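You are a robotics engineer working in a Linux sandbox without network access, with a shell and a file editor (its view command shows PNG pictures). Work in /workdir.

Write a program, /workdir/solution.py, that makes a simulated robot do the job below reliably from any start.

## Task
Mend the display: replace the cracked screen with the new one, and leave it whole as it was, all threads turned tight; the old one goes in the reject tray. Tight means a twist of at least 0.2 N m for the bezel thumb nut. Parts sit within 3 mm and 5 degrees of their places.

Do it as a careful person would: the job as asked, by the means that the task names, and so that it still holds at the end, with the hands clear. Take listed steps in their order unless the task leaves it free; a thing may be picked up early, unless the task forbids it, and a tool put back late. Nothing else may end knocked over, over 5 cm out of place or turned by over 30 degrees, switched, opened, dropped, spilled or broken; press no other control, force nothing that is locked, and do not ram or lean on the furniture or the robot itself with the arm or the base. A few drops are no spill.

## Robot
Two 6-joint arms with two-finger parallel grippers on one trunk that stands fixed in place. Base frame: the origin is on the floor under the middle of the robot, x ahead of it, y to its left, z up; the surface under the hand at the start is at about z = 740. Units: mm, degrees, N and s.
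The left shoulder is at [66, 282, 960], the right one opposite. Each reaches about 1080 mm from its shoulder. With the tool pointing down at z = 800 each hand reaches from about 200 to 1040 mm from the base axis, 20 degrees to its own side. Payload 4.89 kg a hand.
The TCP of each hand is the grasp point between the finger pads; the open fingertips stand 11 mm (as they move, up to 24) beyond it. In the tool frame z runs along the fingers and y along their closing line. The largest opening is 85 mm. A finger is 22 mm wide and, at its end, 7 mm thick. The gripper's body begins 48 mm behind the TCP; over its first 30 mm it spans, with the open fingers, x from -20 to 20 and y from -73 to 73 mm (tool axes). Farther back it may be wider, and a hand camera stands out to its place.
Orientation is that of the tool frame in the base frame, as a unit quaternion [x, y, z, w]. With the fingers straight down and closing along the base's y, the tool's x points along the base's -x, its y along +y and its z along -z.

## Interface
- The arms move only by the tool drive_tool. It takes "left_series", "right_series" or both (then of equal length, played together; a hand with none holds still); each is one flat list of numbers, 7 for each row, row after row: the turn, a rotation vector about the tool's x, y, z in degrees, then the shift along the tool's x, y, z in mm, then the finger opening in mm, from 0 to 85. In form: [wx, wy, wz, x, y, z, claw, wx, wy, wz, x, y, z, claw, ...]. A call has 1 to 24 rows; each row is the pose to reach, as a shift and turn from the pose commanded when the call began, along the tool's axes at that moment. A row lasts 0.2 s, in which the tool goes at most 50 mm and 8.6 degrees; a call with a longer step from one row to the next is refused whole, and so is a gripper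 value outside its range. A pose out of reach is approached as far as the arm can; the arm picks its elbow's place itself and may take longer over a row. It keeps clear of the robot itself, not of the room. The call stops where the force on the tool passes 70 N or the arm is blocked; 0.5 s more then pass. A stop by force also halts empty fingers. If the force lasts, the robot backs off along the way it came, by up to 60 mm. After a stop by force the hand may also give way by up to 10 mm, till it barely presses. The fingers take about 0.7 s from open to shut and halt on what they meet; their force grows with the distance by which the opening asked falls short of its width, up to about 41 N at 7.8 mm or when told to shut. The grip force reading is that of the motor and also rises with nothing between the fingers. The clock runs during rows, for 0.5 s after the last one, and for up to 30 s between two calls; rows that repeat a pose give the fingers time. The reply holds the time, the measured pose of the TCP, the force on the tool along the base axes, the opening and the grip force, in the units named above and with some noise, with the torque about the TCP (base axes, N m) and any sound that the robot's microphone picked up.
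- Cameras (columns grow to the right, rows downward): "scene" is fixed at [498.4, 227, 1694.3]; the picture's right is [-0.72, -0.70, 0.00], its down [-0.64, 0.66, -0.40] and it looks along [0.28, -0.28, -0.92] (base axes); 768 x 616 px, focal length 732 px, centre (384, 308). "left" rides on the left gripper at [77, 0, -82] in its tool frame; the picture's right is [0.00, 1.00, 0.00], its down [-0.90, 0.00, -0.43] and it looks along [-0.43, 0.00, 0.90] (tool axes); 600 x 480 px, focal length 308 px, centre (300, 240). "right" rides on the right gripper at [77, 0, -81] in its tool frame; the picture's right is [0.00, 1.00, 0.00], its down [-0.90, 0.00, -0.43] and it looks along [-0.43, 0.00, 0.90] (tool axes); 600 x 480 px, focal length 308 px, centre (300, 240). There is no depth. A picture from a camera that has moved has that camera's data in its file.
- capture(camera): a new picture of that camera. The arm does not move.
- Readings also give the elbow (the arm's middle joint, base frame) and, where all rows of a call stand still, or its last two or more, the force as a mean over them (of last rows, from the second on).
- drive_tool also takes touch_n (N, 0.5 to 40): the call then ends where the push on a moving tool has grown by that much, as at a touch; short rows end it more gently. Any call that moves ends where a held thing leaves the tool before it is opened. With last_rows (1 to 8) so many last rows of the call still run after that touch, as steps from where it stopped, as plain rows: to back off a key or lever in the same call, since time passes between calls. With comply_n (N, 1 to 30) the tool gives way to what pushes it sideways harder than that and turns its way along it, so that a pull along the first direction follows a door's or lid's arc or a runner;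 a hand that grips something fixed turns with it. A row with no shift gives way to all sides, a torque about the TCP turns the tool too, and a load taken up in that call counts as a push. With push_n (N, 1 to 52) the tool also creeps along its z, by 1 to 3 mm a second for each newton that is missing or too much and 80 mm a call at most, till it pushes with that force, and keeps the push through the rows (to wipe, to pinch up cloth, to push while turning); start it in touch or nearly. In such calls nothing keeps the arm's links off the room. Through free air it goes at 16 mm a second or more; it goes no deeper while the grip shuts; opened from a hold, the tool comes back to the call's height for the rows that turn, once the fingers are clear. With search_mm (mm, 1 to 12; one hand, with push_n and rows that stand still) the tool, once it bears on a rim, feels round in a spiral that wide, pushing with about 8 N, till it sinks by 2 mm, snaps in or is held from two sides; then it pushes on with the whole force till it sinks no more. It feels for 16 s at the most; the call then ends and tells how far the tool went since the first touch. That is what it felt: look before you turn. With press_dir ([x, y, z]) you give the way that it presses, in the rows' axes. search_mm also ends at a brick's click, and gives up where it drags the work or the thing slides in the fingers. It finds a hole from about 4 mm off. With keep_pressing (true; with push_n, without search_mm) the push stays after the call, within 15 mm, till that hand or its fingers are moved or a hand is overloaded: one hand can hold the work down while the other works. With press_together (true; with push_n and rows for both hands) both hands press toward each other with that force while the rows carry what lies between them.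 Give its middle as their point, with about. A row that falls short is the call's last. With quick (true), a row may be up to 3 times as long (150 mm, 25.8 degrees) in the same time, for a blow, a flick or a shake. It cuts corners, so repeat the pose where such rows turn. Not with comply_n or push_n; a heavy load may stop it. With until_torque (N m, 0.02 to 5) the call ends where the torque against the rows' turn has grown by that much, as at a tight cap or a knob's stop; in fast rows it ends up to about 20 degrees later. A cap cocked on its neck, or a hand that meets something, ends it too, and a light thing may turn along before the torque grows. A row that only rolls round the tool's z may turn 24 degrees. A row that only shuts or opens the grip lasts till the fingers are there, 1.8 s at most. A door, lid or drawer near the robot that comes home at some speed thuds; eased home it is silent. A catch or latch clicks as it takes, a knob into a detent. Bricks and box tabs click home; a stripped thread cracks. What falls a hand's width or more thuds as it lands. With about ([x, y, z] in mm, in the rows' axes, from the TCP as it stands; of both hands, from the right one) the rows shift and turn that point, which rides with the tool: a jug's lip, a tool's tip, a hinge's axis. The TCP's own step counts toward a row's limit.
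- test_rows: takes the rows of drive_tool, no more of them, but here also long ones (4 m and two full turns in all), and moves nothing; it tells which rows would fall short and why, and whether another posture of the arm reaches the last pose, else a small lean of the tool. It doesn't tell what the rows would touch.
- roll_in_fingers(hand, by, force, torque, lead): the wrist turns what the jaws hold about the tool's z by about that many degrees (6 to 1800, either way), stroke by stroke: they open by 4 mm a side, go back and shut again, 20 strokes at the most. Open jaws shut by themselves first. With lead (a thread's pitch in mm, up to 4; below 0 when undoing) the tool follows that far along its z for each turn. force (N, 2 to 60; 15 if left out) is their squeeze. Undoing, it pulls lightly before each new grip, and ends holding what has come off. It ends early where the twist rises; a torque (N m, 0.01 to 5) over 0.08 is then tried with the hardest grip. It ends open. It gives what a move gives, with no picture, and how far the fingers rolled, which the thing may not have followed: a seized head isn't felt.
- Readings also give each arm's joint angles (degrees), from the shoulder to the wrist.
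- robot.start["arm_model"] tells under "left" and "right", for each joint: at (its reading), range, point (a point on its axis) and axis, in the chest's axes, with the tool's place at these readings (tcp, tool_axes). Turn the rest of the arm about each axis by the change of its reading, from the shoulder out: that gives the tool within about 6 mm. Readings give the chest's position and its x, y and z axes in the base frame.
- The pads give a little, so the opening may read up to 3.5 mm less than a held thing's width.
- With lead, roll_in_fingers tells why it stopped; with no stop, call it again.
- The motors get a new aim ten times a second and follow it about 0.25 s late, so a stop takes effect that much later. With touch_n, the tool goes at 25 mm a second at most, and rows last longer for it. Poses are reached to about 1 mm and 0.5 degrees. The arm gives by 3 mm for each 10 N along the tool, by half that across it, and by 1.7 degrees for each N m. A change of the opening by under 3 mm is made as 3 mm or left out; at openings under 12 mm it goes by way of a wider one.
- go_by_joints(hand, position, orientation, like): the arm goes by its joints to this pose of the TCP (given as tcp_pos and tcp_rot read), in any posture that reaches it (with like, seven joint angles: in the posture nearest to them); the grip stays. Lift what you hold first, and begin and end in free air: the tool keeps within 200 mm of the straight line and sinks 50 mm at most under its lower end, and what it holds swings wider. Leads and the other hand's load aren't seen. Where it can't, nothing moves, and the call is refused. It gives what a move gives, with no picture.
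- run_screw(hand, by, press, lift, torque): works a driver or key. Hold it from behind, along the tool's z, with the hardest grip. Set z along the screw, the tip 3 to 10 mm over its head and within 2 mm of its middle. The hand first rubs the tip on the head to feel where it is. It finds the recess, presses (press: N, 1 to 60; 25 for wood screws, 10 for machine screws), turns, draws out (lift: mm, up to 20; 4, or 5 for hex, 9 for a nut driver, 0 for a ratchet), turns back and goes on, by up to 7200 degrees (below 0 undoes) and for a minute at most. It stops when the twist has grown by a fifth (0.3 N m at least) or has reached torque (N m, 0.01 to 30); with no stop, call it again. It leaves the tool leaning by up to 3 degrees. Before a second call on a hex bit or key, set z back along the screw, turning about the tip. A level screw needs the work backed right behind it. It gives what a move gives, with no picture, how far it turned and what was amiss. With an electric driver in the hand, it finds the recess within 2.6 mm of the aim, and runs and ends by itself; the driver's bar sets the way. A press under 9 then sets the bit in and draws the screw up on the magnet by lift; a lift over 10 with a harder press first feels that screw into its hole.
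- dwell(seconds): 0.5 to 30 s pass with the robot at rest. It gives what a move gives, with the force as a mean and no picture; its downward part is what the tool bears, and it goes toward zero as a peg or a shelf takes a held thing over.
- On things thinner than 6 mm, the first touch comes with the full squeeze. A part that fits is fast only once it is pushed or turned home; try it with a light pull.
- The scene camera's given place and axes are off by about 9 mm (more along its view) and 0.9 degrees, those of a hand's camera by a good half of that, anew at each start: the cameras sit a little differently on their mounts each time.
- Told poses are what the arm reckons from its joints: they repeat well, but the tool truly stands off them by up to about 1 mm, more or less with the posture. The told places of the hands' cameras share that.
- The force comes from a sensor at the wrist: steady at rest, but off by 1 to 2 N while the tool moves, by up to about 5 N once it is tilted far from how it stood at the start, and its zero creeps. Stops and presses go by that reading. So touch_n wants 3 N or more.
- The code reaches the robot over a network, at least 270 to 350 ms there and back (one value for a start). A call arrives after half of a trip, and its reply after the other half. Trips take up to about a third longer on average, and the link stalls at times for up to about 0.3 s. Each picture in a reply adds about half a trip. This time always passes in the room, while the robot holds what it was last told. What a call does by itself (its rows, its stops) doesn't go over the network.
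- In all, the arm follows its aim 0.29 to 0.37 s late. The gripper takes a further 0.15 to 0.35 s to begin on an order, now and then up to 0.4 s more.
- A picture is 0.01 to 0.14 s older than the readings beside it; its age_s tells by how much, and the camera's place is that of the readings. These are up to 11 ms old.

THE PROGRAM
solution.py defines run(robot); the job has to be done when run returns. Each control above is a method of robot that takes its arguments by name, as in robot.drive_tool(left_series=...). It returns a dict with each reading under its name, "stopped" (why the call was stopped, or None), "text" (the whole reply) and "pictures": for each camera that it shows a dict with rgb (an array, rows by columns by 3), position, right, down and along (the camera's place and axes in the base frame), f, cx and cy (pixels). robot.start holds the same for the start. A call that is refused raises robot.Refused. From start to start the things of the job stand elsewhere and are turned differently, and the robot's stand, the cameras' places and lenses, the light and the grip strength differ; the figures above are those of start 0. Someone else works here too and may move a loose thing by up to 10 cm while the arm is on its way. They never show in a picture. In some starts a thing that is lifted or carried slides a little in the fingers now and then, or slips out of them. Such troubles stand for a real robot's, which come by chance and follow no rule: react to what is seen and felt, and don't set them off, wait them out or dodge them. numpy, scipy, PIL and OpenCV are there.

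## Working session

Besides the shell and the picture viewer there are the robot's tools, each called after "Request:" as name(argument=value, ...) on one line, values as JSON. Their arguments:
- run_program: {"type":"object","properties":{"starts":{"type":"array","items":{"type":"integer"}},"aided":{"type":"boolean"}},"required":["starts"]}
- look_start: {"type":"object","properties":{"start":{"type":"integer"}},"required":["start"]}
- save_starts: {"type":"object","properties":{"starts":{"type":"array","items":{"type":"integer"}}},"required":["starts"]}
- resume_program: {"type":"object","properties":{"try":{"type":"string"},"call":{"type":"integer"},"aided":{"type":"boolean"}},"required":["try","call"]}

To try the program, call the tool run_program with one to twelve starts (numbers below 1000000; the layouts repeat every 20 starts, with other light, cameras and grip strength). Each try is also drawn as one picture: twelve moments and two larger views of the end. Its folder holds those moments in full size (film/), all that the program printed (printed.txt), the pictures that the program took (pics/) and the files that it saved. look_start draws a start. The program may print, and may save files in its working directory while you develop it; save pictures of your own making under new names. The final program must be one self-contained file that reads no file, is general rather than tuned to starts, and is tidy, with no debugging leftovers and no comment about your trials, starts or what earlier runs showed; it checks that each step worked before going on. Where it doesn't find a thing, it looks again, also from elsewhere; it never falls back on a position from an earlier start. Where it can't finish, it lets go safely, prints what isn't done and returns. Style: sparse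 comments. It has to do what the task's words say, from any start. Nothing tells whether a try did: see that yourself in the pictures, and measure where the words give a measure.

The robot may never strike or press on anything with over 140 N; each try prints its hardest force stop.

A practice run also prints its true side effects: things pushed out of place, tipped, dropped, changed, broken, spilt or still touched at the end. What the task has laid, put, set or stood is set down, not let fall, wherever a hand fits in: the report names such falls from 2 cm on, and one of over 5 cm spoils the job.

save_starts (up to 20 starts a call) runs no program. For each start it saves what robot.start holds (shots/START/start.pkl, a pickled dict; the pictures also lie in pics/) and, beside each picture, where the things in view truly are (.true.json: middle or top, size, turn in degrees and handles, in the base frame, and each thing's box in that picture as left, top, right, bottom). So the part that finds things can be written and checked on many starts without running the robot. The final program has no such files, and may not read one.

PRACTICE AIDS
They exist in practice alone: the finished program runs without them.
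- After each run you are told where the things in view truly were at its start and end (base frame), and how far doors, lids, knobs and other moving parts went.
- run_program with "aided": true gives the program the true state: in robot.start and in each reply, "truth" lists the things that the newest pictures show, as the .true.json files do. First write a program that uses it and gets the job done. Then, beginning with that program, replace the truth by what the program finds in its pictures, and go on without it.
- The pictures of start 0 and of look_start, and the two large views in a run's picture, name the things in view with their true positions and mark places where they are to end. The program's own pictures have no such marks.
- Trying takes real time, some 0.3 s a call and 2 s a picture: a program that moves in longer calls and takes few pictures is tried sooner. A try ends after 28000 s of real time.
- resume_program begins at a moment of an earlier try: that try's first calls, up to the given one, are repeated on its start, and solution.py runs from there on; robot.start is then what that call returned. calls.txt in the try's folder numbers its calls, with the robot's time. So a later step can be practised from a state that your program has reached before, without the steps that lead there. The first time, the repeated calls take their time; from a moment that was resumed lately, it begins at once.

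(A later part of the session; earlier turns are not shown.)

```bash
cd /workdir; cat dev/vision.py
```

```text
"""Replace the cracked screen of the shelf display. Units: mm, degrees, N."""
from contextlib import suppress
from itertools import product

import cv2
import numpy as np
from scipy.optimize import least_squares
from scipy.spatial.transform import Rotation as Rot

# Heights above the work board.
PCB_TOP, SCREEN_TOP, WINDOW_TOP, BEZEL_TOP, STUD_TOP, NUT_TOP = 18, 27, 32, 36, 48, 56
CRADLE_TOP, RAIL_TOP, TRAY_FLOOR, TRAY_RIM = 32, 9, 4, 26
TABLE, CLEAR = -10, NUT_TOP + 30
BOARD_Z = 750.0
STUD, HEAD, BOSS = 84.0, 12.0, 7.0
PITCH, THREAD, PILOT = 1.0, 6.4, 5.7
SNUG, ENOUGH, TIGHT = 0.11, 0.26, 0.33
STROKE, NUT_GAP = 330.0, 38.0
DRAG, TRIES = 28.0, 14

UP = np.array([0.0, 0.0, 1.0])
FREE = (6, 6, 6, 3, 3, 4)
LEVEL = (6, 6, 0.001, 0.001, 0.001, 4)
HELD = (6, 6, 6, 0.001, 4, 4)
SLID = (0.001, 0.5, 4, 0.001, 0.001, 0.001)
UPRIGHT = (6, 6, 6, 0.001, 0.001, 0.001)
FLIP = Rot.from_euler("x", 180, degrees=True)


class Failed(Exception):
    """The job cannot go on."""


class Retry(Exception):
    """The step has to begin again by looking for its part."""


# ---------------------------------------------------------------- geometry

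class Pose:
    def __init__(self, p, R):
        self.p, self.R = np.array(p, float), R

    def __mul__(self, other):
        return Pose(self.at(other.p), self.R * other.R)

    def inv(self):
        return Pose(-self.R.inv().apply(self.p), self.R.inv())

    def at(self, points):
        return np.asarray(points, float) @ self.R.as_matrix().T + self.p

    def nudged(self, step):
        return self * Pose(step[:3], Rot.from_rotvec(step[3:], degrees=True))

    def shifted(self, x=0.0, y=0.0, z=0.0):
        return Pose(self.at([x, y, z]), self.R)

    def raised(self, height):
        return Pose(self.p + UP * height, self.R)

    def at_height(self, z):
        return self.raised(z - self.p[2])

    def facing(self, heading):
        """The same pose of a symmetric part, its x axis nearest to the heading."""
        return self if abs(wrap(self.yaw - heading)) <= 90 else self.nudged([0, 0, 0, 0, 0, 180])

    @property
    def yaw(self):
        x = self.R.apply([1, 0, 0])
        return np.degrees(np.arctan2(x[1], x[0])) % 360

    @property
    def slopes(self):
        """How steeply the x and the y axis rise."""
        return np.degrees(np.arcsin(self.R.as_matrix()[2, :2]))

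    @property
    def tilt(self):
        return np.degrees(np.arccos(np.clip(self.R.apply(UP)[2], -1, 1)))


def wrap(angle):
    return (angle + 180) % 360 - 180


def unit(v):
    return v / (np.linalg.norm(v, axis=-1, keepdims=True) + 1e-9)


def flat(p, yaw):
    return Pose(p, Rot.from_euler("z", yaw, degrees=True))


def hanging(p, heading):
    """A tool pose with the fingers down and the camera toward the heading."""
    return Pose(p, flat(p, heading).R * FLIP)


def apart(a, b):
    return np.linalg.norm((a.p - b.p)[:2])


def box(xs, ys, zs):
    return np.array([(x, y, z) for x in xs for y in ys for z in zs], float)


def spiral(span, step):
    """The points of a square grid, from its middle outward."""
    steps = np.arange(-span, span + step / 2, step)
    return sorted(((x, y) for x in steps for y in steps), key=np.linalg.norm)


def tip(opening):
    """How far the fingertips stand beyond the TCP."""
    return np.sqrt(57.15 ** 2 - (opening / 2 - 5.7) ** 2) - 33.15


# ---------------------------------------------------------------- part models

BOARD_RGB = np.array([62.0, 95.0, 72.0])
LIGHT = np.array([1.0, 1.0, 1.0]) / 3
GREEN = np.array([-0.5, 1.0, -0.5])
BLUE = np.array([-0.5, -0.5, 1.0])
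RED = np.array([1.0, 0.0, 0.0])
BLACK = -GREEN - [0.0, 0.5, 0.0]
ANY = np.zeros(3)


def line(a, b, out, tint, drop=0.0, step=2.5):
    """Edge points: place, outward normal, the colour that falls off outward, depth of the side face, direction."""
    way = np.subtract(b, a)
    n = max(2, int(np.linalg.norm(way) / step) + 1)
    return np.column_stack([np.linspace(a, b, n), np.tile([*out, *tint, drop, *unit(way)], (n, 1))])


def frame(length, width, z, tint, drop=0.0, hole=False, corner=2.5, at=(0, 0)):
    l, w, s = length / 2, width / 2, -1 if hole else 1
    sides = [line((corner - l, k * w, z), (l - corner, k * w, z), (0, k * s, 0), tint, drop) for k in (-1, 1)]
    ends = [line((k * l, corner - w, z), (k * l, w - corner, z), (k * s, 0, 0), tint, drop, 1.2) for k in (-1, 1)]
    return np.vstack(sides + ends) + np.r_[at, np.zeros(11)]


def circle(x, z, radius, tint, n=40):
    a = np.arange(n) * 2 * np.pi / n
    out = np.column_stack([np.cos(a), np.sin(a), np.zeros(n)])
    return np.column_stack([out * radius + [x, 0, z], out, np.tile([*tint, 0.0], (n, 1)), np.cross(UP, out)])


class Kind:
    """A part, with its origin in the middle of its top face and x along its length.

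    zones are bands (from, to, feature, weight) round its outline, for the coarse search at the given levels;
    rests are the heights of what it may lie flat on; bias makes up for the camera's slanted view of it in the hand.
    """

    def __init__(self, name, size, edges, zones=(), bite=0.0, least=0.6, slack=FREE, round_=False, pair=0.0,
                 levels=(0,), rests=(0,), bias=0.0, margin=0.15):
        self.name, self.edges, self.zones, self.round, self.pair = name, np.vstack(edges), zones, round_, pair
        self.length, self.width, self.height, self.bias = *size, bias
        self.bite, self.slack, self.levels, self.rests = bite, slack, levels, rests
        self.least, self.sure = least, least + margin

    def outline(self, eye):
        return self.edges

    def distance(self, u, v):
        if self.round:
            return np.hypot(u, v) - self.width / 2
        return np.maximum(np.abs(u) - self.length / 2, np.abs(np.abs(v) - self.pair) - self.width / 2)

    def corners(self, margin=0.0):
        l, w = self.length / 2 + margin, self.width / 2 + margin
        return box((-l, l), (-w, w), (0, -self.height))


class Tumbled(Kind):
    """A nut that may lie any way up: the rims and flanks of its head and boss, as far as the eye sees them."""

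    def outline(self, eye):
        side = np.cross(UP, unit(eye * [1, 1, 0]))
        flanks = [line(k * r * side - top * UP, k * r * side - foot * UP, k * side, ANY, step=1.2)
                  for r, top, foot in ((12.5, 1, HEAD - 1), (BOSS, HEAD + 1, 19)) for k in (-1, 1)]
        edges = np.vstack([self.edges, *flanks]) if abs(unit(eye)[2]) < 0.95 else self.edges
        points = edges[:, None, :3]
        rays = points + unit(eye - points) * np.arange(2, 28, 1.5)[:, None]
        radius, depth = np.hypot(rays[..., 0], rays[..., 1]), -rays[..., 2]
        return edges[~((depth > 0.3) & (depth < 19.7) & (radius < np.where(depth < HEAD - 0.3, 12, BOSS - 0.4))).any(1)]


def nut_edges(x, z):
    return [circle(x, z + 0.6, 12.1, ANY), circle(x, z + 0.6, 3.85, -LIGHT, 20)]


BEZEL_EDGES = [frame(204.3, 55.3, 0, ANY, 15.3), frame(117, 34, 0, ANY, hole=True),
               circle(STUD, 0, 4.0, ANY, 32), circle(-STUD, 0, 4.0, ANY, 32)]
DISPLAY_EDGES = [frame(204.6, 55.6, 0, BLACK, 15.3), frame(117, 34, 0, -LIGHT, 3, hole=True),
                 *nut_edges(STUD, 20), *nut_edges(-STUD, 20)]
BEZEL_ZONES = [(-9, -1, "green", -0.4), (-9, -1, "light", -0.2), (4, 14, "green", 0.4)]
SCREEN_EDGES = [frame(119.7, 36.2, 0.3, LIGHT, hole=True)] + [
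    line((-60, k * 21, 0), (60, k * 21, 0), (0, k, 0), ANY) for k in (-1, 1)]
RIM_EDGES = [frame(197.9, 49, 1.5, -RED, corner=4)] + [
    line((k * 66, -20, 14.3), (k * 66, 20, 14.3), (k, 0, 0), BLACK, 12.8, 1.2) for k in (-1, 1)]
PAD_EDGES = [frame(18.2, 2.2, 1.5, RED, corner=0.8, at=(x, y)) for x in (-21, 21) for y in (-8, -2, 2, 8)]
WALL_EDGES = [line((k * 63.15, -18, 14.3), (k * 63.15, 18, 14.3), (-k, 0, 0), BLACK, 12.8, 1.2) for k in (-1, 1)]

LYING = {"levels": (0, 12, 25, 38), "rests": (0, TABLE, TRAY_FLOOR, RAIL_TOP)}

DISPLAY = Kind("display", (204, 55, 17), DISPLAY_EDGES, BEZEL_ZONES, least=0.45)
BEZEL = Kind("bezel", (204, 55, 17), BEZEL_EDGES, BEZEL_ZONES, bite=12.5, least=0.68, bias=-0.2, **LYING)
HOUSING = Kind("housing", (204, 55, 18), RIM_EDGES, slack=LEVEL)
EMPTY_HOUSING = Kind("empty housing", (204, 55, 18), RIM_EDGES + PAD_EDGES + WALL_EDGES, slack=LEVEL)
WINDOW = Kind("window", (125, 42, 5),
              [frame(125, 42.2, 1.3, BLUE, 3.3), frame(119, 35.9, 1.3, BLUE, 0.6, hole=True)],
              [(-4, 1, "blue", 0.6), (-16, -7, "blue", -0.2), (5, 12, "blue", -0.2)], bite=3.7, least=0.75, **LYING)
SCREEN = Kind("screen", (125, 42, 9), SCREEN_EDGES,
              [(-3, 0, "dark", -0.4), (-7, -3.5, "dark", 0.4), (-21, -3, "green", -0.3)], bite=6.0,
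              least=0.75, bias=-0.6, **LYING)
NUT = Kind("nut", (26, 26, 20), nut_edges(0, 0),
           [(-8, -1, "green", -0.4), (3, 9, "green", 0.4), (-8, -2, "light", 0.2), (-13, -10, "light", -0.2),
            (-13, 1, "busy", 1.0), (7, 15, "busy", -1.0)],
           bite=14.0, least=0.55, slack=UPRIGHT, round_=True,
           levels=(0, TABLE, BEZEL_TOP), rests=(0, TABLE, WINDOW_TOP, BEZEL_TOP))
NUT_RIMS = [circle(0, z, r, ANY, int(r * 4)) for z, r in ((0, 12.3), (-HEAD, 12.2), (-20, BOSS), (0, 3.8), (-20, 2.7))]
TUMBLED_NUT = Tumbled("tumbled nut", (26, 26, 20), NUT_RIMS, slack=(6, 6, 6, 10, 10, 0.001), round_=True)
STUD_END = Kind("stud", (6, 6, 30), [circle(0, 0, 2.1, LIGHT, 24)], least=0.7, slack=LEVEL, round_=True)
TRAY = Kind("tray", (180, 95, 26), [frame(180, 95, 0, -BLUE, TRAY_RIM, corner=12)],
            [(-14, -2, "yellow", 0.5), (-48, -14, "yellow", 0.2), (5, 16, "yellow", -0.3)],
            least=0.4, margin=0.45, slack=LEVEL)
RAILS = Kind("rails", (200, 8, 9), [frame(200, 8, 0, BLACK, 9, corner=1, at=(0, y)) for y in (-38.5, 38.5)],
             [(-4, 0, "green", -0.5), (7, 16, "green", 0.5)], least=0.3, slack=LEVEL, pair=38.5)


# ---------------------------------------------------------------- vision

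def camera_pose(picture):
    axes = np.column_stack([picture[k] for k in ("right", "down", "along")])
    return Pose(picture["position"], Rot.from_matrix(axes))


class View:
    """A picture, white-balanced on the green board, with its camera's corrected pose."""

    def __init__(self, picture, told=None, fix=np.zeros(6)):
        self.told = told or camera_pose(picture)
        self.camera = self.told.nudged(fix)
        self.f = picture["f"]
        self.centre = np.array([picture["cx"], picture["cy"]]) - 0.5
        rgb = np.asarray(picture["rgb"], np.float32)
        r, g, b = cv2.blur(rgb, (5, 5)).transpose(2, 0, 1)
        board = (g > 1.18 * r) & (g > 1.06 * b) & (g > 35)
        if board.mean() > 0.01:
            rgb = rgb * (BOARD_RGB / np.median(rgb[board], axis=0)).astype(np.float32)
        self.rgb = rgb
        self.clear = np.ones(rgb.shape[:2], np.float32)

    def project(self, points, camera=None):
        camera = camera or self.camera
        q = (points - camera.p) @ camera.R.as_matrix()
        return q[..., :2] / np.maximum(q[..., 2:], 1.0) * self.f + self.centre

    def hide(self, corners):
        hull = cv2.convexHull(self.project(corners).clip(-3000, 3000).round().astype(np.int32))
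        cv2.fillConvexPoly(self.clear, hull, 0.0)

    def hide_gripper(self, tool, opening):
        w, t = opening / 2, tip(opening)
        for k in (-1, 1):
            finger = np.vstack([box((-12, 12), (k * w, k * (w + 9)), (t + 1, t - 40)),
                                box((-14, 14), (k * w, k * (w + 22)), (t - 30, t - 60))])
            links = np.vstack([box((-20, 20), (k * (w + 2), k * (w + 30)), (t - 42, t - 60)),
                               box((-20, 20), (k * 20, k * 76), (-55,))])
            self.hide(tool.at(finger))
            self.hide(tool.at(links))
        self.hide(tool.at(box((-20, 20), (-45, 45), (-55, -62))))

    def sees(self, pixels):
        return sample(self.clear, pixels[None])[0] > 0.99

    def from_above(self, pose, half, step):
        """Colour features on a grid in the pose's plane, zero where it is not seen."""
        u, v = (np.arange(-(h // step), h // step + 1) * step for h in half)
        pixels = self.project(pose.at(np.stack(np.meshgrid(u, v, [0.0], indexing="ij"), -1)[:, :, 0]))
        rgb = sample(cv2.GaussianBlur(self.rgb, (0, 0), 0.7), pixels)
        seen = sample(self.clear, pixels) > 0.99
        light = rgb.mean(2) + 10
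        green, blue = rgb @ GREEN / light, rgb @ BLUE / light
        contrast = cv2.morphologyEx(np.log(light + 10), cv2.MORPH_GRADIENT, np.ones((2, 2)))
        features = {"light": np.clip(np.log(light / 86) / 0.5, -1, 1),
                    "dark": np.tanh((64 - light) / 14),
                    "green": np.tanh((green - 0.18) / 0.06) * (blue > -0.5) - (blue <= -0.5),
                    "blue": np.tanh((blue - 0.3) / 0.12),
                    "yellow": np.tanh((-blue - 0.5) / 0.15),
                    "busy": np.tanh(contrast / 0.3), "grey": light, "seen": 1.0}
        return {name: (image * seen).astype(np.float32) for name, image in features.items()}


def sample(image, pixels):
    return cv2.remap(image, pixels.astype(np.float32), None, cv2.INTER_LINEAR)


def candidates(views, kind, near, radius, turn, count=3):
    """The best coarse matches (score, pose) in the plane of a pose, within a radius and a turn of it."""
    step = 2.0
    size = int((np.hypot(kind.length, kind.width + 2 * kind.pair) / 2 + 16) / step)
    span = int(radius / step)
    half = (span + size + 0.5) * step
    features = [view.from_above(near, (half, half), step) for view in views]
    features = {name: np.mean([each[name] for each in features], 0) for name in features[0]}
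    x, y = np.mgrid[-size:size + 1, -size:size + 1] * step
    yaws = np.zeros(1) if kind.round else np.arange(-(turn // 3), turn // 3 + 1) * 3
    scores = []
    for yaw in np.radians(yaws):
        d = kind.distance(x * np.cos(yaw) + y * np.sin(yaw), y * np.cos(yaw) - x * np.sin(yaw))
        kernels = {}
        for low, high, feature, weight in kind.zones:
            zone = (d >= low) & (d <= high)
            kernels[feature] = kernels.get(feature, 0) + zone * weight / zone.sum()
        scores.append(sum(cv2.matchTemplate(features[f], k.astype(np.float32), cv2.TM_CCORR)
                          for f, k in kernels.items()))
    best, which = np.max(scores, 0), np.argmax(scores, 0)
    found = []
    for _ in range(count):
        i, j = np.unravel_index(best.argmax(), best.shape)
        found.append((best[i, j], near.nudged([(i - span) * step, (j - span) * step, 0, 0, 0, yaws[which[i, j]]])))
        cv2.circle(best, (int(j), int(i)), int(12 / step), -9.0, -1)
    return found


def find_edges(view, pose, edges, reach):
    """For each model point, the best matching edge within reach pixels across it."""
    points, out, tint = edges[:, :3].copy(), edges[:, 3:6], edges[:, 6:9]
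    points[:, 2] -= edges[:, 9] * (((pose.inv().at(view.camera.p) - points) * out).sum(1) > 0)
    pixels = view.project(pose.at(points))
    along = unit(view.project(pose.at(points + edges[:, 10:])) - pixels)
    normal = along[:, ::-1] * [1, -1]
    normal *= np.sign(((view.project(pose.at(points + out)) - pixels) * normal).sum(1))[:, None]
    s = np.arange(-reach - 1, reach + 1.01, 0.5)
    track = pixels[:, None] + s[:, None] * normal[:, None]
    colours = sum(sample(view.rgb, track + k * along[:, None]) for k in (-1.2, 0, 1.2)) / 3
    fall = colours[:, :-2] - colours[:, 2:]
    slope = np.where(tint.any(1)[:, None], (fall * tint[:, None]).sum(2), np.linalg.norm(fall, axis=2) * 0.6)
    s, inner = s[2:-2], slope[:, 1:-1]
    is_peak = (inner >= slope[:, :-2]) & (inner >= slope[:, 2:]) & (inner > 3)
    peaks = inner * is_peak * (sample(view.clear, track[:, 2:-2]) > 0.99)
    best = (np.sqrt(peaks) * (1 - 0.5 * (s / reach) ** 2)).argmax(1)
    rows = np.arange(len(points))
    a, b, c = (slope[rows, best + k] for k in range(3))
    offset = s[best] + 0.25 * (a - c) / np.minimum(a - 2 * b + c, -1e-6)
    seen = view.sees(pixels - 2 * normal) & view.sees(pixels + 2 * normal)
    return (points, normal, pixels + offset[:, None] * normal), seen, seen & (peaks[rows, best] > 0)


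class Fit(Pose):
    """A fitted pose, the edges that it rests on, their share of those in sight, and their lead over the rest."""

    def __init__(self, pose, view, edges, support, lead):
        super().__init__(pose.p, pose.R)
        self.view, self.edges, self.support, self.lead = view, edges, support, lead


def misses(view, pose, edges, camera=None):
    points, normal, pixels = edges
    return ((view.project(pose.at(points), camera) - pixels) * normal).sum(1)


def softened(r, scale):
    return np.sign(r) * np.sqrt(np.log1p((r / scale) ** 2)) * scale


def fit(view, kind, guess, slack=None, reaches=(8, 5, 3, 2), others=()):
    """Pull the part's edges onto one picture or more; slack says how far each of its six freedoms may go."""
    views, slack, step = (view, *others), np.array(slack or kind.slack, float), np.zeros(6)

    def all_misses(pose):
        return np.concatenate([misses(v, pose, e) for v, e in zip(views, edges)])

    for reach in reaches:
        pose = guess.nudged(step)
        outlines = [kind.outline(pose.inv().at(v.camera.p)) for v in views]
        edges, seen, hit = zip(*(find_edges(v, pose, outline, reach) for v, outline in zip(views, outlines)))
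        seen, hit = np.concatenate(seen), np.concatenate(hit)
        r, *moved = (all_misses(guess.nudged(step + d))[hit] for d in np.eye(7, 6, -1) * 0.01)
        slopes = (np.array(moved) - r) / 0.01
        change = np.zeros(6)
        for _ in range(25):
            weighted = slopes / (1 + ((r + change @ slopes) * 4 / reach) ** 2)
            change = -np.linalg.solve(weighted @ slopes.T + np.diag(slack ** -2), weighted @ r + step / slack ** 2)
        step = step + change
    pose = guess.nudged(step)
    good = hit & (np.abs(all_misses(pose)) < 1.2)
    ends = np.abs(np.vstack(outlines)[:, 3]) > 0.7
    support = min(good[k].sum() / max(seen[k].sum(), 0.3 * k.sum(), 1) for k in (ends, ~ends))
    result = Fit(pose, view, [e[good[:len(e)]] for e in edges[0]], support, 2 * good.sum() - seen.sum())
    result.dbg = (edges[0][0], seen, good, kind)  # DEBUG
    return result


def best_fit(view, kind, guesses, plausible=lambda pose: True, slack=None):
    """The first sure fit from these guesses, else the best fair one, else None."""
    best = None
    for guess in guesses:
        found = fit(view, kind, guess, slack)
        for _ in range(3):
            if found.support > 0.35 and (found.R.inv() * guess.R).magnitude() > 0.02:
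                guess, found = found, fit(view, kind, found, slack)
        if found.support > (best.support if best else kind.least) and plausible(found):
            best = found
        if best and best.support > kind.sure:
            break
    return best


def guesses_round(view, kind, near, radius, turn, heights):
    """Poses to start a fit from: where the part is expected, then coarse matches, level and tipped."""

    def matches(planes, radius, turn):
        found = [match for plane in planes for match in candidates([view], kind, plane, radius, turn)]
        return [pose for score, pose in sorted(found, key=lambda m: apart(m[1], near) / 1000 - m[0]) if score > 0.15]

    yield near
    level = matches([flat(near.p, near.yaw).at_height(z) for z in heights], radius, turn)
    yield from level[:8]
    if kind.slack is FREE:
        places = [pose for i, pose in enumerate(level) if all(apart(pose, other) > 30 for other in level[:i])]
        for rolls, pitches in (((0, 22, -22), (0, 12, -12, 24, -24)), ((40, -40, 55, -55), (0,))):
            for place in places[:3]:
                yield from matches([place.at_height(z).nudged([0, 0, 0, roll, pitch, 0]) for z in heights
                                    for roll in rolls for pitch in pitches], 24, 9)[:20]


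def spot(view, kind, near, radius, turn, heights=None, plausible=lambda pose: True):
    return best_fit(view, kind, guesses_round(view, kind, near, radius, turn, heights or [near.p[2]]), plausible)


def tumbled_nuts(views, near, radius, heights):
    """Fits of a nut that lies any way up near a place, the best first."""

    def best_at(p):
        guesses = [flat(p, azimuth).nudged([0, 0, 0, 0, tilt, 0]).shifted(z=HEAD / 2 + 2)
                   for tilt in (0, 51, 90, 180) for azimuth in range(0, 360, 30 if tilt % 180 else 360)]
        return max((fit(views[0], TUMBLED_NUT, guess, others=views[1:]) for guess in guesses), key=lambda f: f.lead)

    planes = [flat(near.p, 0).at_height(z) for z in heights]
    fits = [best_at(place.p) for plane in planes for _, place in candidates(views, NUT, plane, radius, 0, 4)]
    fits += [best_at(found.at([0, 0, -HEAD / 2])) for found in fits if found.support > 0.5]
    return sorted(fits, key=lambda found: -found.lead)


def levelled(found, kind, heights, rise=2.2, tilt=1.8):
    """The fit again with the part level, if it lies at one of these heights."""
    z = min(heights, key=lambda z: abs(z - found.p[2]))
    doubt = max(found.tilt / tilt, abs(z - found.p[2]) / rise / (1 + kind.round))
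    if kind.slack is LEVEL or doubt > 3.5:
        return found
    camera = found.view.camera.p
    p = camera + (found.p - camera) * (z - camera[2]) / (found.p[2] - camera[2])
    level = fit(found.view, kind, flat(p, found.yaw), LEVEL, (5, 3, 2))
    return level if level.support > found.support - (0.2 if doubt < 1 else 0.02) else found


def held_pose(view, kind, expected):
    """Where a part lies in the fingers. It is taken to have turned only if no slide along them explains the picture."""
    slid = [fit(view, kind, expected.shifted(z=z), SLID if kind.round else HELD, (3, 2, 2)) for z in range(-6, 7, 2)]
    found = max(slid, key=lambda pose: pose.support - 0.03 * np.linalg.norm(pose.p - expected.p))
    if kind.round:
        return found if found.support > 0.55 and np.linalg.norm(found.p - expected.p) > 2 else expected
    if found.support < 0.45:
        found = best_fit(view, kind, (expected.nudged([x, 0, 0, 0, turn, 0]) for x, turn in spiral(16, 4)), slack=HELD)
    if found and expected.tilt < 1:
        return levelled(found, kind, [expected.p[2]], 1.5, 0.8)
    return found or expected


def lies_at(view, kind, target):
    """Whether the part shows level at the target, or no pose near it explains the picture much better."""
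    level = fit(view, kind, target, LEVEL, (5, 3, 2))
    free = max((fit(view, kind, target.nudged([0, 0, abs(turn), 0, turn, 0])) for turn in (0, 3, -3)),
               key=lambda pose: pose.support)
    if free.support > kind.least and free.tilt < 1 and abs(free.p[2] - target.p[2]) < 1.4:
        level = free
    return apart(level, target) < 2.5 and level.support > max(0.5, free.support - 0.12)


def calibrate(fits, guess):
    """The camera correction with which all fits of one part agree, and the part's pose."""
    slack = np.array([20, 20, 0.01, 0.1, 0.1, 5, 8, 8, 8, 1.5, 1.5, 1.5])

    def cost(x):
        r = [misses(f.view, guess.nudged(x[:6]), f.edges, f.view.told.nudged(x[6:])) for f in fits]
        return np.r_[softened(np.concatenate(r), scale), x / slack]

    x = np.zeros(12)
    for scale in (20, 0.6):
        x = least_squares(cost, x, x_scale=np.minimum(slack, 1)).x
    return x[6:], guess.nudged(x[:6]), np.median(np.abs(cost(x)))


def crack_share(view, screen):
    """The share of a screen's face that thin bright lines cover."""
    face = view.from_above(screen, (52, 14), 0.5)
    seen = cv2.erode(face["seen"], np.ones((9, 9))) > 0
    ridges = cv2.morphologyEx(face["grey"], cv2.MORPH_TOPHAT, np.ones((7, 7)))
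    return ((ridges > 25) & seen).sum() / max(seen.sum(), 1)
```

```bash
cd /workdir; cat dev/debug.py; echo ------; cat dev/x_drop.py; echo -----; cat /tmp/mix.py; echo ----; cat dev/build.py; echo ----; cat dev/mid.sh; echo ---; cat dev/brief.sh; echo ---; cat dev/calls.sh; echo ---; cat dev/t49.py
```

```text
# ================================================================ development add-on
import time as _time, traceback as _tb, pickle as _pk, os as _os
from PIL import Image as _Image
np.set_printoptions(suppress=True, precision=2, linewidth=200)
_S = dict(clock=0, call=0, truth=[], n=0, ims=[], t0=_time.time())
_LOG = open('log.txt', 'w')
def log(*a):
    print(f"[{_S['call']} {_S['clock']:.0f}s]", *a, file=_LOG, flush=True)
def sp(p):
    if p is None: return 'None'
    return f'[{p.p[0]:.1f} {p.p[1]:.1f} {p.p[2]:.1f}] yaw {p.yaw:.2f} tilt {p.tilt:.2f}' + (f' sup {p.support:.2f}' if hasattr(p, 'support') else '')
def _draw(pose, text):
    view = pose.view; pts, seen, good, kind = pose.dbg
    im = (255 * (np.clip(view.rgb, 0, 255) / 255) ** 0.7) + (1 - view.clear[..., None]) * [30, 0, 30]
    im = im.clip(0, 255).astype('uint8')
    for u, s, g in zip(view.project(pose.at(pts)), seen, good):
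        if s: cv2.circle(im, tuple(u.round().astype(int).tolist()), 0, (255, 255, 0) if g else (255, 0, 0), -1)
    cv2.putText(im, text, (2, 14), 0, 0.5, (255, 255, 255))
    _S['n'] += 1
    _Image.fromarray(im).save(f"fit_{_S['call']:04d}_{_S['n']:03d}.jpg", quality=90)
class _Robot:
    def __init__(s, r): s.r, s.start, s.Refused = r, r.start, r.Refused
    def __getattr__(s, name):
        def call(**k):
            rep = getattr(s.r, name)(**k)
            _S['call'] += 1; _S['clock'] = rep.get('clock', _S['clock'])
            if rep.get('truth'): _S['truth'] = rep['truth']
            extra = [l for l in rep['text'].split('\n') if not l.startswith(('left_', 'right_', 'chest', 'clock', 'stopped', 'left joints allow', 'right joints allow')) and 'joints allow' not in l and 'stops so far' not in l] if name != 'capture' else []
            if extra: log('   TEXT', ' | '.join(extra)[:300])
            return rep
        return call
_TN = {'bezel': 'display bezel', 'display': 'display bezel', 'window': 'display window', 'screen': 'screen', 'nut': 'bezel thumb nut', 'tray': 'reject tray', 'housing': 'display housing', 'empty housing': 'display housing'}
def _truth(kind, pose):
    c = [t for t in _S['truth'] if _TN.get(kind.name, '?') in t['name'] and 'centre' in t]
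    if not c: return ''
    t = min(c, key=lambda t: np.linalg.norm(np.array(t['centre']) - pose.p))
    return f" TRUE {t['centre']} yaw {t['yaw']} tilt {t.get('tilt')} z {t.get('foot_top_z')}"
def _wrap(owner, name, after=None, before=None):
    f = owner[name] if isinstance(owner, dict) else getattr(owner, name)
    def g(*a, **k):
        if before: before(*a, **k)
        r = f(*a, **k)
        if after: after(r, *a, **k)
        return r
    if isinstance(owner, dict): owner[name] = g
    else: setattr(owner, name, g)
_bf = best_fit
def best_fit(view, kind, guesses, *a, **k):
    used = []
    def gen():
        for g in guesses: used.append(g); yield g
    r = _bf(view, kind, gen(), *a, **k)
    log('  spot', kind.name, f'#{len(used)}', sp(r), _truth(kind, r or used[0]), '' if r else 'near ' + sp(used[0]))
    _draw(r or fit(view, kind, used[0]), f"{_S['call']} {kind.name} {sp(r)}")
    return r
_wrap(globals(), 'levelled', lambda r, f, kind, *a, **k: kind.slack is not LEVEL and log('  level', kind.name, sp(r) if r is not f else 'NOT LEVEL'))
def _held(r, view, kind, e):
    log('  spot', kind.name, 'held', sp(r), _truth(kind, r))
    _draw(r if hasattr(r, 'dbg') else fit(view, kind, r), f"{_S['call']} held {sp(r)}")
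_wrap(globals(), 'held_pose', _held)
def _tumbled(r, views, near, *a):
    u = [f for i, f in enumerate(r) if all(apart(f, o) > 15 for o in r[:i])][:3]
    for f in u: log('  spot tumbled', len(views), sp(f), 'lead', f.lead, 'c', f.at([0, 0, -10]), _truth(NUT, f))
    if u: _draw(u[0], f"{_S['call']} tumbled {sp(u[0])}")
_wrap(globals(), 'tumbled_nuts', _tumbled)
_wrap(Job, 'turn_up', None, lambda s, arm, nut: log('TURN', nut.name, sp(nut.pose), 'misses', nut.misses))
_wrap(Job, 'make_room', None, lambda s, arm, part: log('DRAG', part.name, sp(part.pose)))
_wrap(globals(), 'calibrate', lambda r, *a: log('  calib', r[0], sp(r[1]), round(r[2], 2)))
def _played(r, a, poses, turns=None, **k):
    log('   ', a.name[0], len(poses), k or '', 'claw', a.claw, 'tcp', a.pose.p, 'err', a.pose.p - a.aim.p, f'h {a.heading:.1f} tilt {180 - a.pose.tilt:.1f}', 'F', a.force, 'M', a.moment, 'open', a.opening, (a.stopped or '')[:160])
_wrap(Arm, 'play', _played)
_wrap(Arm, 'lose', None, lambda a: log('  LOST', a.pose.p, a.opening, a.stopped))
def _swrap(name, after):
    _wrap(Job, name, after); setattr(Job, name, staticmethod(getattr(Job, name)))
_swrap('lower', lambda r, *a, **k: log('  lowered: above by', round(r, 2)))
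_swrap('check_grip', lambda r, arm: log('  grip', arm.grip.p, (arm.grip.R * FLIP.inv()).as_rotvec(degrees=True)))
_wrap(Job, 'measure_gap', lambda r, s, arm: log('  gap', arm.name, round(r, 2)))
_wrap(globals(), 'lies_at', lambda r, view, kind, t: (log('  lies_at', kind.name, r, _truth(kind, t)), _draw(fit(view, kind, t), f'lies {r}')))
def _step(s, step, arm, *a):
    log('STEP', arm.name, step.__name__, *[getattr(x, 'name', x) for x in a])
    _save(s)
_wrap(Job, 'attempt', None, _step)
def _plain(o):
    if isinstance(o, Pose): return ('pose', o.p, o.R.as_quat())
    if isinstance(o, Part): return ('part', o.name)
    return o
def _parts(s): return [*s.nuts.values(), s.bezel, s.window, s.old, s.new, s.tray, s.rails]
def _save(s):
    _S['step'] = _S.get('step', -1) + 1
    d = dict(call=_S['call'], step=_S['step'], busy=s.busy and s.busy.name,
             parts={p.name: {k: _plain(getattr(p, k)) for k in ('pose', 'home', 'target', 'gap')} for p in _parts(s)},
             arms={a.name: {k: _plain(getattr(a, k)) for k in ('aim', 'claw', 'mount', 'fix', 'site', 'load', 'grip')} for a in (s.left, s.right)})
    _pk.dump(d, open(f"state_{_S['step']:02d}.pkl", 'wb')); log('STATE', _S['step'])
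def _restore(s, d):
    un = lambda o: o if not isinstance(o, tuple) else Pose(o[1], Rot.from_quat(o[2])) if o[0] == 'pose' else [p for p in _parts(s) if p.name == o[1]][0]
    for p in _parts(s):
        for k, v in d['parts'][p.name].items(): setattr(p, k, un(v))
    for a in (s.left, s.right):
        for k, v in d['arms'][a.name].items(): setattr(a, k, un(v))
    s.busy = d['busy'] and getattr(s, d['busy'])
    _S['step'] = d['step'] - 1; _S['call'] = d['call']
    all_steps = s.steps()
    s.steps = lambda: all_steps[d['step']:_STOP]
_oldinit = Retry.__init__
def _retry(self, *a): _oldinit(self, *a); log('RETRY', *a)
Retry.__init__ = _retry
_run = run
def run(robot):
    r = _Robot(robot)
    if _RESUME:
        d = _pk.loads(_RESUME)
        pics = dict(robot.start.get('pictures', {}))
        r.start = dict(d['start'], **{k: v for k, v in robot.start.items() if k.startswith(('left_', 'right_', 'stopped'))})
        _wrap(Job, '__init__', lambda _, s, rob: _restore(s, d))
    try:
        _run(r)
    except Exception:
        _tb.print_exc(); log(_tb.format_exc())
    print('sim', _S['clock'], 'real', round(_time.time() - _S['t0']), 'calls', _S['call'])
------

import random as _rnd
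_D = dict(left=None, count={}, rng=None)
_DROPS = dict(max=2, p=0.8, nut=False, flat=True, mix=0.55)
def _arm_drop(s, arm, target):
    if _D['rng'] is None:
        _D['rng'] = _rnd.Random(int(abs(arm.fix.sum()) * 1e6))
        if _DROPS.get('mix') and arm.site.p[0] < 800 and _D['rng'].random() < _DROPS['mix']: _DROPS.update(nut=True, flat=False, p=1, max=2)
        log('MODE', _DROPS)
    part = arm.load; key = (_S.get('step'), part.name); n = _D['count'].get(key, 0); _D['left'] = None
    if n < _DROPS['max'] and _DROPS['nut' if part.kind.round else 'flat'] and _D['rng'].random() < _DROPS['p']:
        held = arm.aim * arm.grip; total = apart(held, target)
        if total > 20:
            near = min(total, 55 if part.kind.round else 130 + part.kind.length / 2); d = _D['rng'].uniform(2, near)
            _D['left'] = total - d if apart(target, arm.site) < apart(held, arm.site) and not part.kind.round or part.kind.round and s.on_stud(arm, target) else d
            _D['key'] = key
_wrap(Job, 'carry', None, _arm_drop)
_play = Arm.play
def _dropping(a, poses, turns=None, **k):
    if _D['left'] is not None and a.load and k.get('touch_n') == 6:
        last = a.aim
        for i, p in enumerate(poses):
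            step = apart(p, last)
            if step >= _D['left']:
                p = Pose(last.p + (p.p - last.p) * _D['left'] / step, p.R)
                _play(a, poses[:i] + [p], **k); _D['left'] = None
                _D['count'][_D['key']] = _D['count'].get(_D['key'], 0) + 1
                log('DROP', a.load.name, a.site.inv().at((a.pose * a.grip).p).round())
                a.claw = a.load.kind.width + 4; _play(a, [a.aim]); a.claw = 0; a.lose()
            _D['left'] -= step; last = p
    return _play(a, poses, turns, **k)
Arm.play = _dropping
-----
_DROPS.update(max=1, p=0.9, mix=0)
----
"""build.py final | debug [state.pkl [stop_step]] [extra=file]"""
import sys,pickle,numpy as np,re
src=''.join(open(f'/workdir/dev/{n}.py').read() for n in ('vision','arm','job'))
args=[a for a in sys.argv[1:] if '=' not in a]; opts=dict(a.split('=') for a in sys.argv[1:] if '=' in a)
if args[0]=='final':
    src=''.join(l for l in src.splitlines(True) if '# DEBUG' not in l)
else:
    res=None; stop=None
    if len(args)>1:
        d=pickle.load(open(args[1],'rb')); n=int(re.search(r'start(\d+)',args[1]).group(1))%20
        st=pickle.load(open(f'/workdir/shots/{n}/start.pkl','rb')); st.pop('truth',None)
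        for p in st['pictures'].values(): p['rgb']=np.zeros((8,8,3),'uint8')
        d['start']=st; res=pickle.dumps(d); print('resume after call',d['call'],'step',d['step'])
        stop=int(args[2]) if len(args)>2 else None
    src+=f'\n_RESUME={res!r}\n_STOP={stop!r}\n'+open('/workdir/dev/debug.py').read()
    if 'extra' in opts: src+=open(opts['extra']).read()
open('/workdir/solution.py','w').write(src)
compile(src,'s','exec')
----
#!/bin/bash
# mid.sh state.pkl stop call 'python statements with s = job'
cat > /tmp/mid.py <<EOF

_rs = _restore
def _restore(s, d):
    _rs(s, d); _S['call'] = $3
    for a in (s.left, s.right): a.aim, a.claw, a.load = a.pose, min(a.opening, 85), None
    $4
EOF
python /workdir/dev/build.py debug $1 $2 extra=/tmp/mid.py
---
#!/bin/bash
# brief.sh run_dir : log without plain moves
grep -v "^\[[0-9]* [0-9]*s\]     [lr] \|STATE" $1/log.txt | cut -c1-${2:-150}
---
#!/bin/bash
# calls.sh run_dir from to
awk -v a=$2 -v b=$3 '{n=substr($1,2)+0; if (n>=a && n<=b) print}' $1/log.txt | sed 's/  */ /g' | cut -c1-${4:-200}
---
import sys,glob,re,pickle,numpy as np,cv2,types
sys.path.insert(0,'/workdir')
from solution import *
tiles=[]
for d in sorted(glob.glob('/workdir/runs/0[12][0-9]_start*/log.txt')):
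    run=d.split('/')[-2]; n=int(run.split('start')[1])%20; st=None
    if int(run[:3])<15: continue
    for l in open(d):
        m=re.search(r'STATE (\d+)',l)
        if m: st=int(m[1])
        m=re.search(r'spot tray #\d+ \[(.*?)\] yaw (\S+)',l)
        if m: tray=flat(np.array(m[1].split(),float),float(m[2]))
        m=re.search(r'\[(\d+) .*DRAG (.*?) \[(.*?)\] yaw (\S+) tilt (\S+)',l)
        if not m or 'nut' in m[2]: continue
        S=pickle.load(open(f'/workdir/runs/{run}/state_{st:02d}.pkl','rb'))
        job=Job(types.SimpleNamespace(start=pickle.load(open(f'/workdir/shots/{n}/start.pkl','rb'))))
        parts=[*job.nuts.values(),job.bezel,job.window,job.old,job.new,job.tray,job.rails]
        un=lambda o:Pose(o[1],Rot.from_quat(o[2]))
        for p in parts: p.pose=un(S['parts'][p.name]['pose'])
        part=[p for p in parts if p.name==m[2]][0]
        if 'screen' in part.name: job.tray.pose=tray
        arm=job.right if 'screen' in part.name else job.left
        arm.site=un(S['arms'][arm.name]['site'])
        part.pose=flat(np.array(m[3].split(),float),float(m[4]))
        im=np.full((300,360,3),255,'uint8'); c=part.pose.p
        px=lambda p:np.round(np.c_[180-(p[:,1]-c[1]),150-(p[:,0]-c[0])]).astype(np.int32)
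        for k,pose,col in [(HOUSING,on_board(arm,0,0,18),(0,0,0))]+[(p.kind,p.pose,(255,0,0) if p is part else (0,150,0)) for p in parts]:
            for o in {-k.pair,k.pair}: cv2.polylines(im,[px(pose.shifted(y=o).at(k.corners())[[0,2,6,4]])],True,col)
        for k,col in ((3,(0,200,255)),(2,(0,120,255)),(0,(0,0,255))):
            part.drags=k; w=job.way_out(arm,part); cv2.arrowedLine(im,*map(tuple,px(np.array([c,c+w*1.5])).tolist()),col,1+(k==0))
        found=part.pose.facing(job.heading(arm,part,part.pose)); g=job.grip_pose(arm,part,found)
        if g:
            for s in (-1,1): cv2.polylines(im,[px(g.at(box((-11,11),(s*(part.kind.width/2+7),s*(part.kind.width/2+14)),(20,)))[[0,1,3,2]])],True,(200,0,200))
        cv2.putText(im,f'{run} {m[1]} t{m[5]} lean {180-g.tilt if g else -1:.0f}',(2,14),0,0.45,(0,0,0)); im[-1]=0; im[:,-1]=0
        tiles.append(im)
tiles=tiles[:30]; tiles+=[tiles[0]*0]*(-len(tiles)%6)
cv2.imwrite('/tmp/m.png',np.vstack([np.hstack(tiles[i:i+6]) for i in range(0,len(tiles),6)]))
```

View /workdir/start0/pics/000_scene.png

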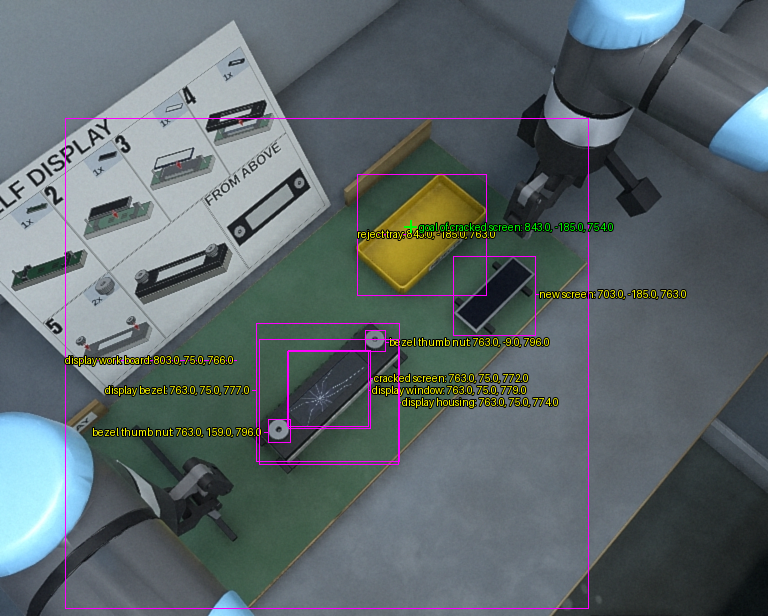

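```bash
cd /workdir; python dev/t49.py; ls runs | tail -14; diff <(sed -n '/def make_room/,/def grasp/p' dev/job_v6.py) /dev/null | head -80
```

```text
024_start30
025_start20
026_start100
026_start101
026_start102
026_start103
026_start104
026_start109
026_start114
026_start116
026_start117
026_start129
026_start134
026_start154
1,30d0
<     def make_room(self, arm, part):
<         """Drag a part aside that lies askew or leaves no room for a finger: downhill, or else off the display."""
<         across, roll = part.pose.R.apply([0, 1, 0]), part.pose.slopes[1]
<         side = -roll if abs(roll) > 6 else across @ (part.pose.p - arm.site.p) * (-1 if part.drags % 3 == 2 else 1)
<         part.drags += 1
<         part.hemmed = False
<         self.shove(arm, part, across * np.sign(side))
<         self.find(arm, part)
< 
<     def draw_near(self, arm, part):
<         """Drag a part toward the shoulder, or along the display where that is in the way."""
<         beside = abs(arm.site.inv().at(part.pose.p)[1]) < 110 + part.kind.length / 2
<         self.shove(arm, part, arm.site.R.apply([0, arm.side, 0]) if beside else arm.root - part.pose.p)
< 
<     @staticmethod
<     def grip_pose(arm, part, found):
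<         """Where to take a part: elsewhere along it after misses, and within reach both here and at the display."""
<         kind, pitch = part.kind, found.slopes[0]
<         wanted = (0, 0, 26, -26, 42, -42)[part.misses % 6] * (1 if pitch >= 0 else -1)
<         bite = kind.bite - 5 * (kind.round and part.misses > 1)
<         for lean in (0, 8, -8, 16, -16, 24, -24):
<             back = tip(kind.width) - bite + 0.15 * abs(lean)
<             for place in [0] if kind.round else sorted(range(-42, 43, 2), key=lambda place: abs(place - wanted)):
<                 goal = found.nudged([place, 0, 0, 0, lean, 0]) * Pose([0, 0, back], FLIP)
<                 seated = hanging(arm.site.at([0, (STUD if kind.round else place) * arm.side, CLEAR]), 0)
<                 if arm.spare_reach(goal) > 8 and arm.spare_reach(seated) > 12:
<                     return goal
<         return None
< 
<     def grasp(self, arm, part):
```

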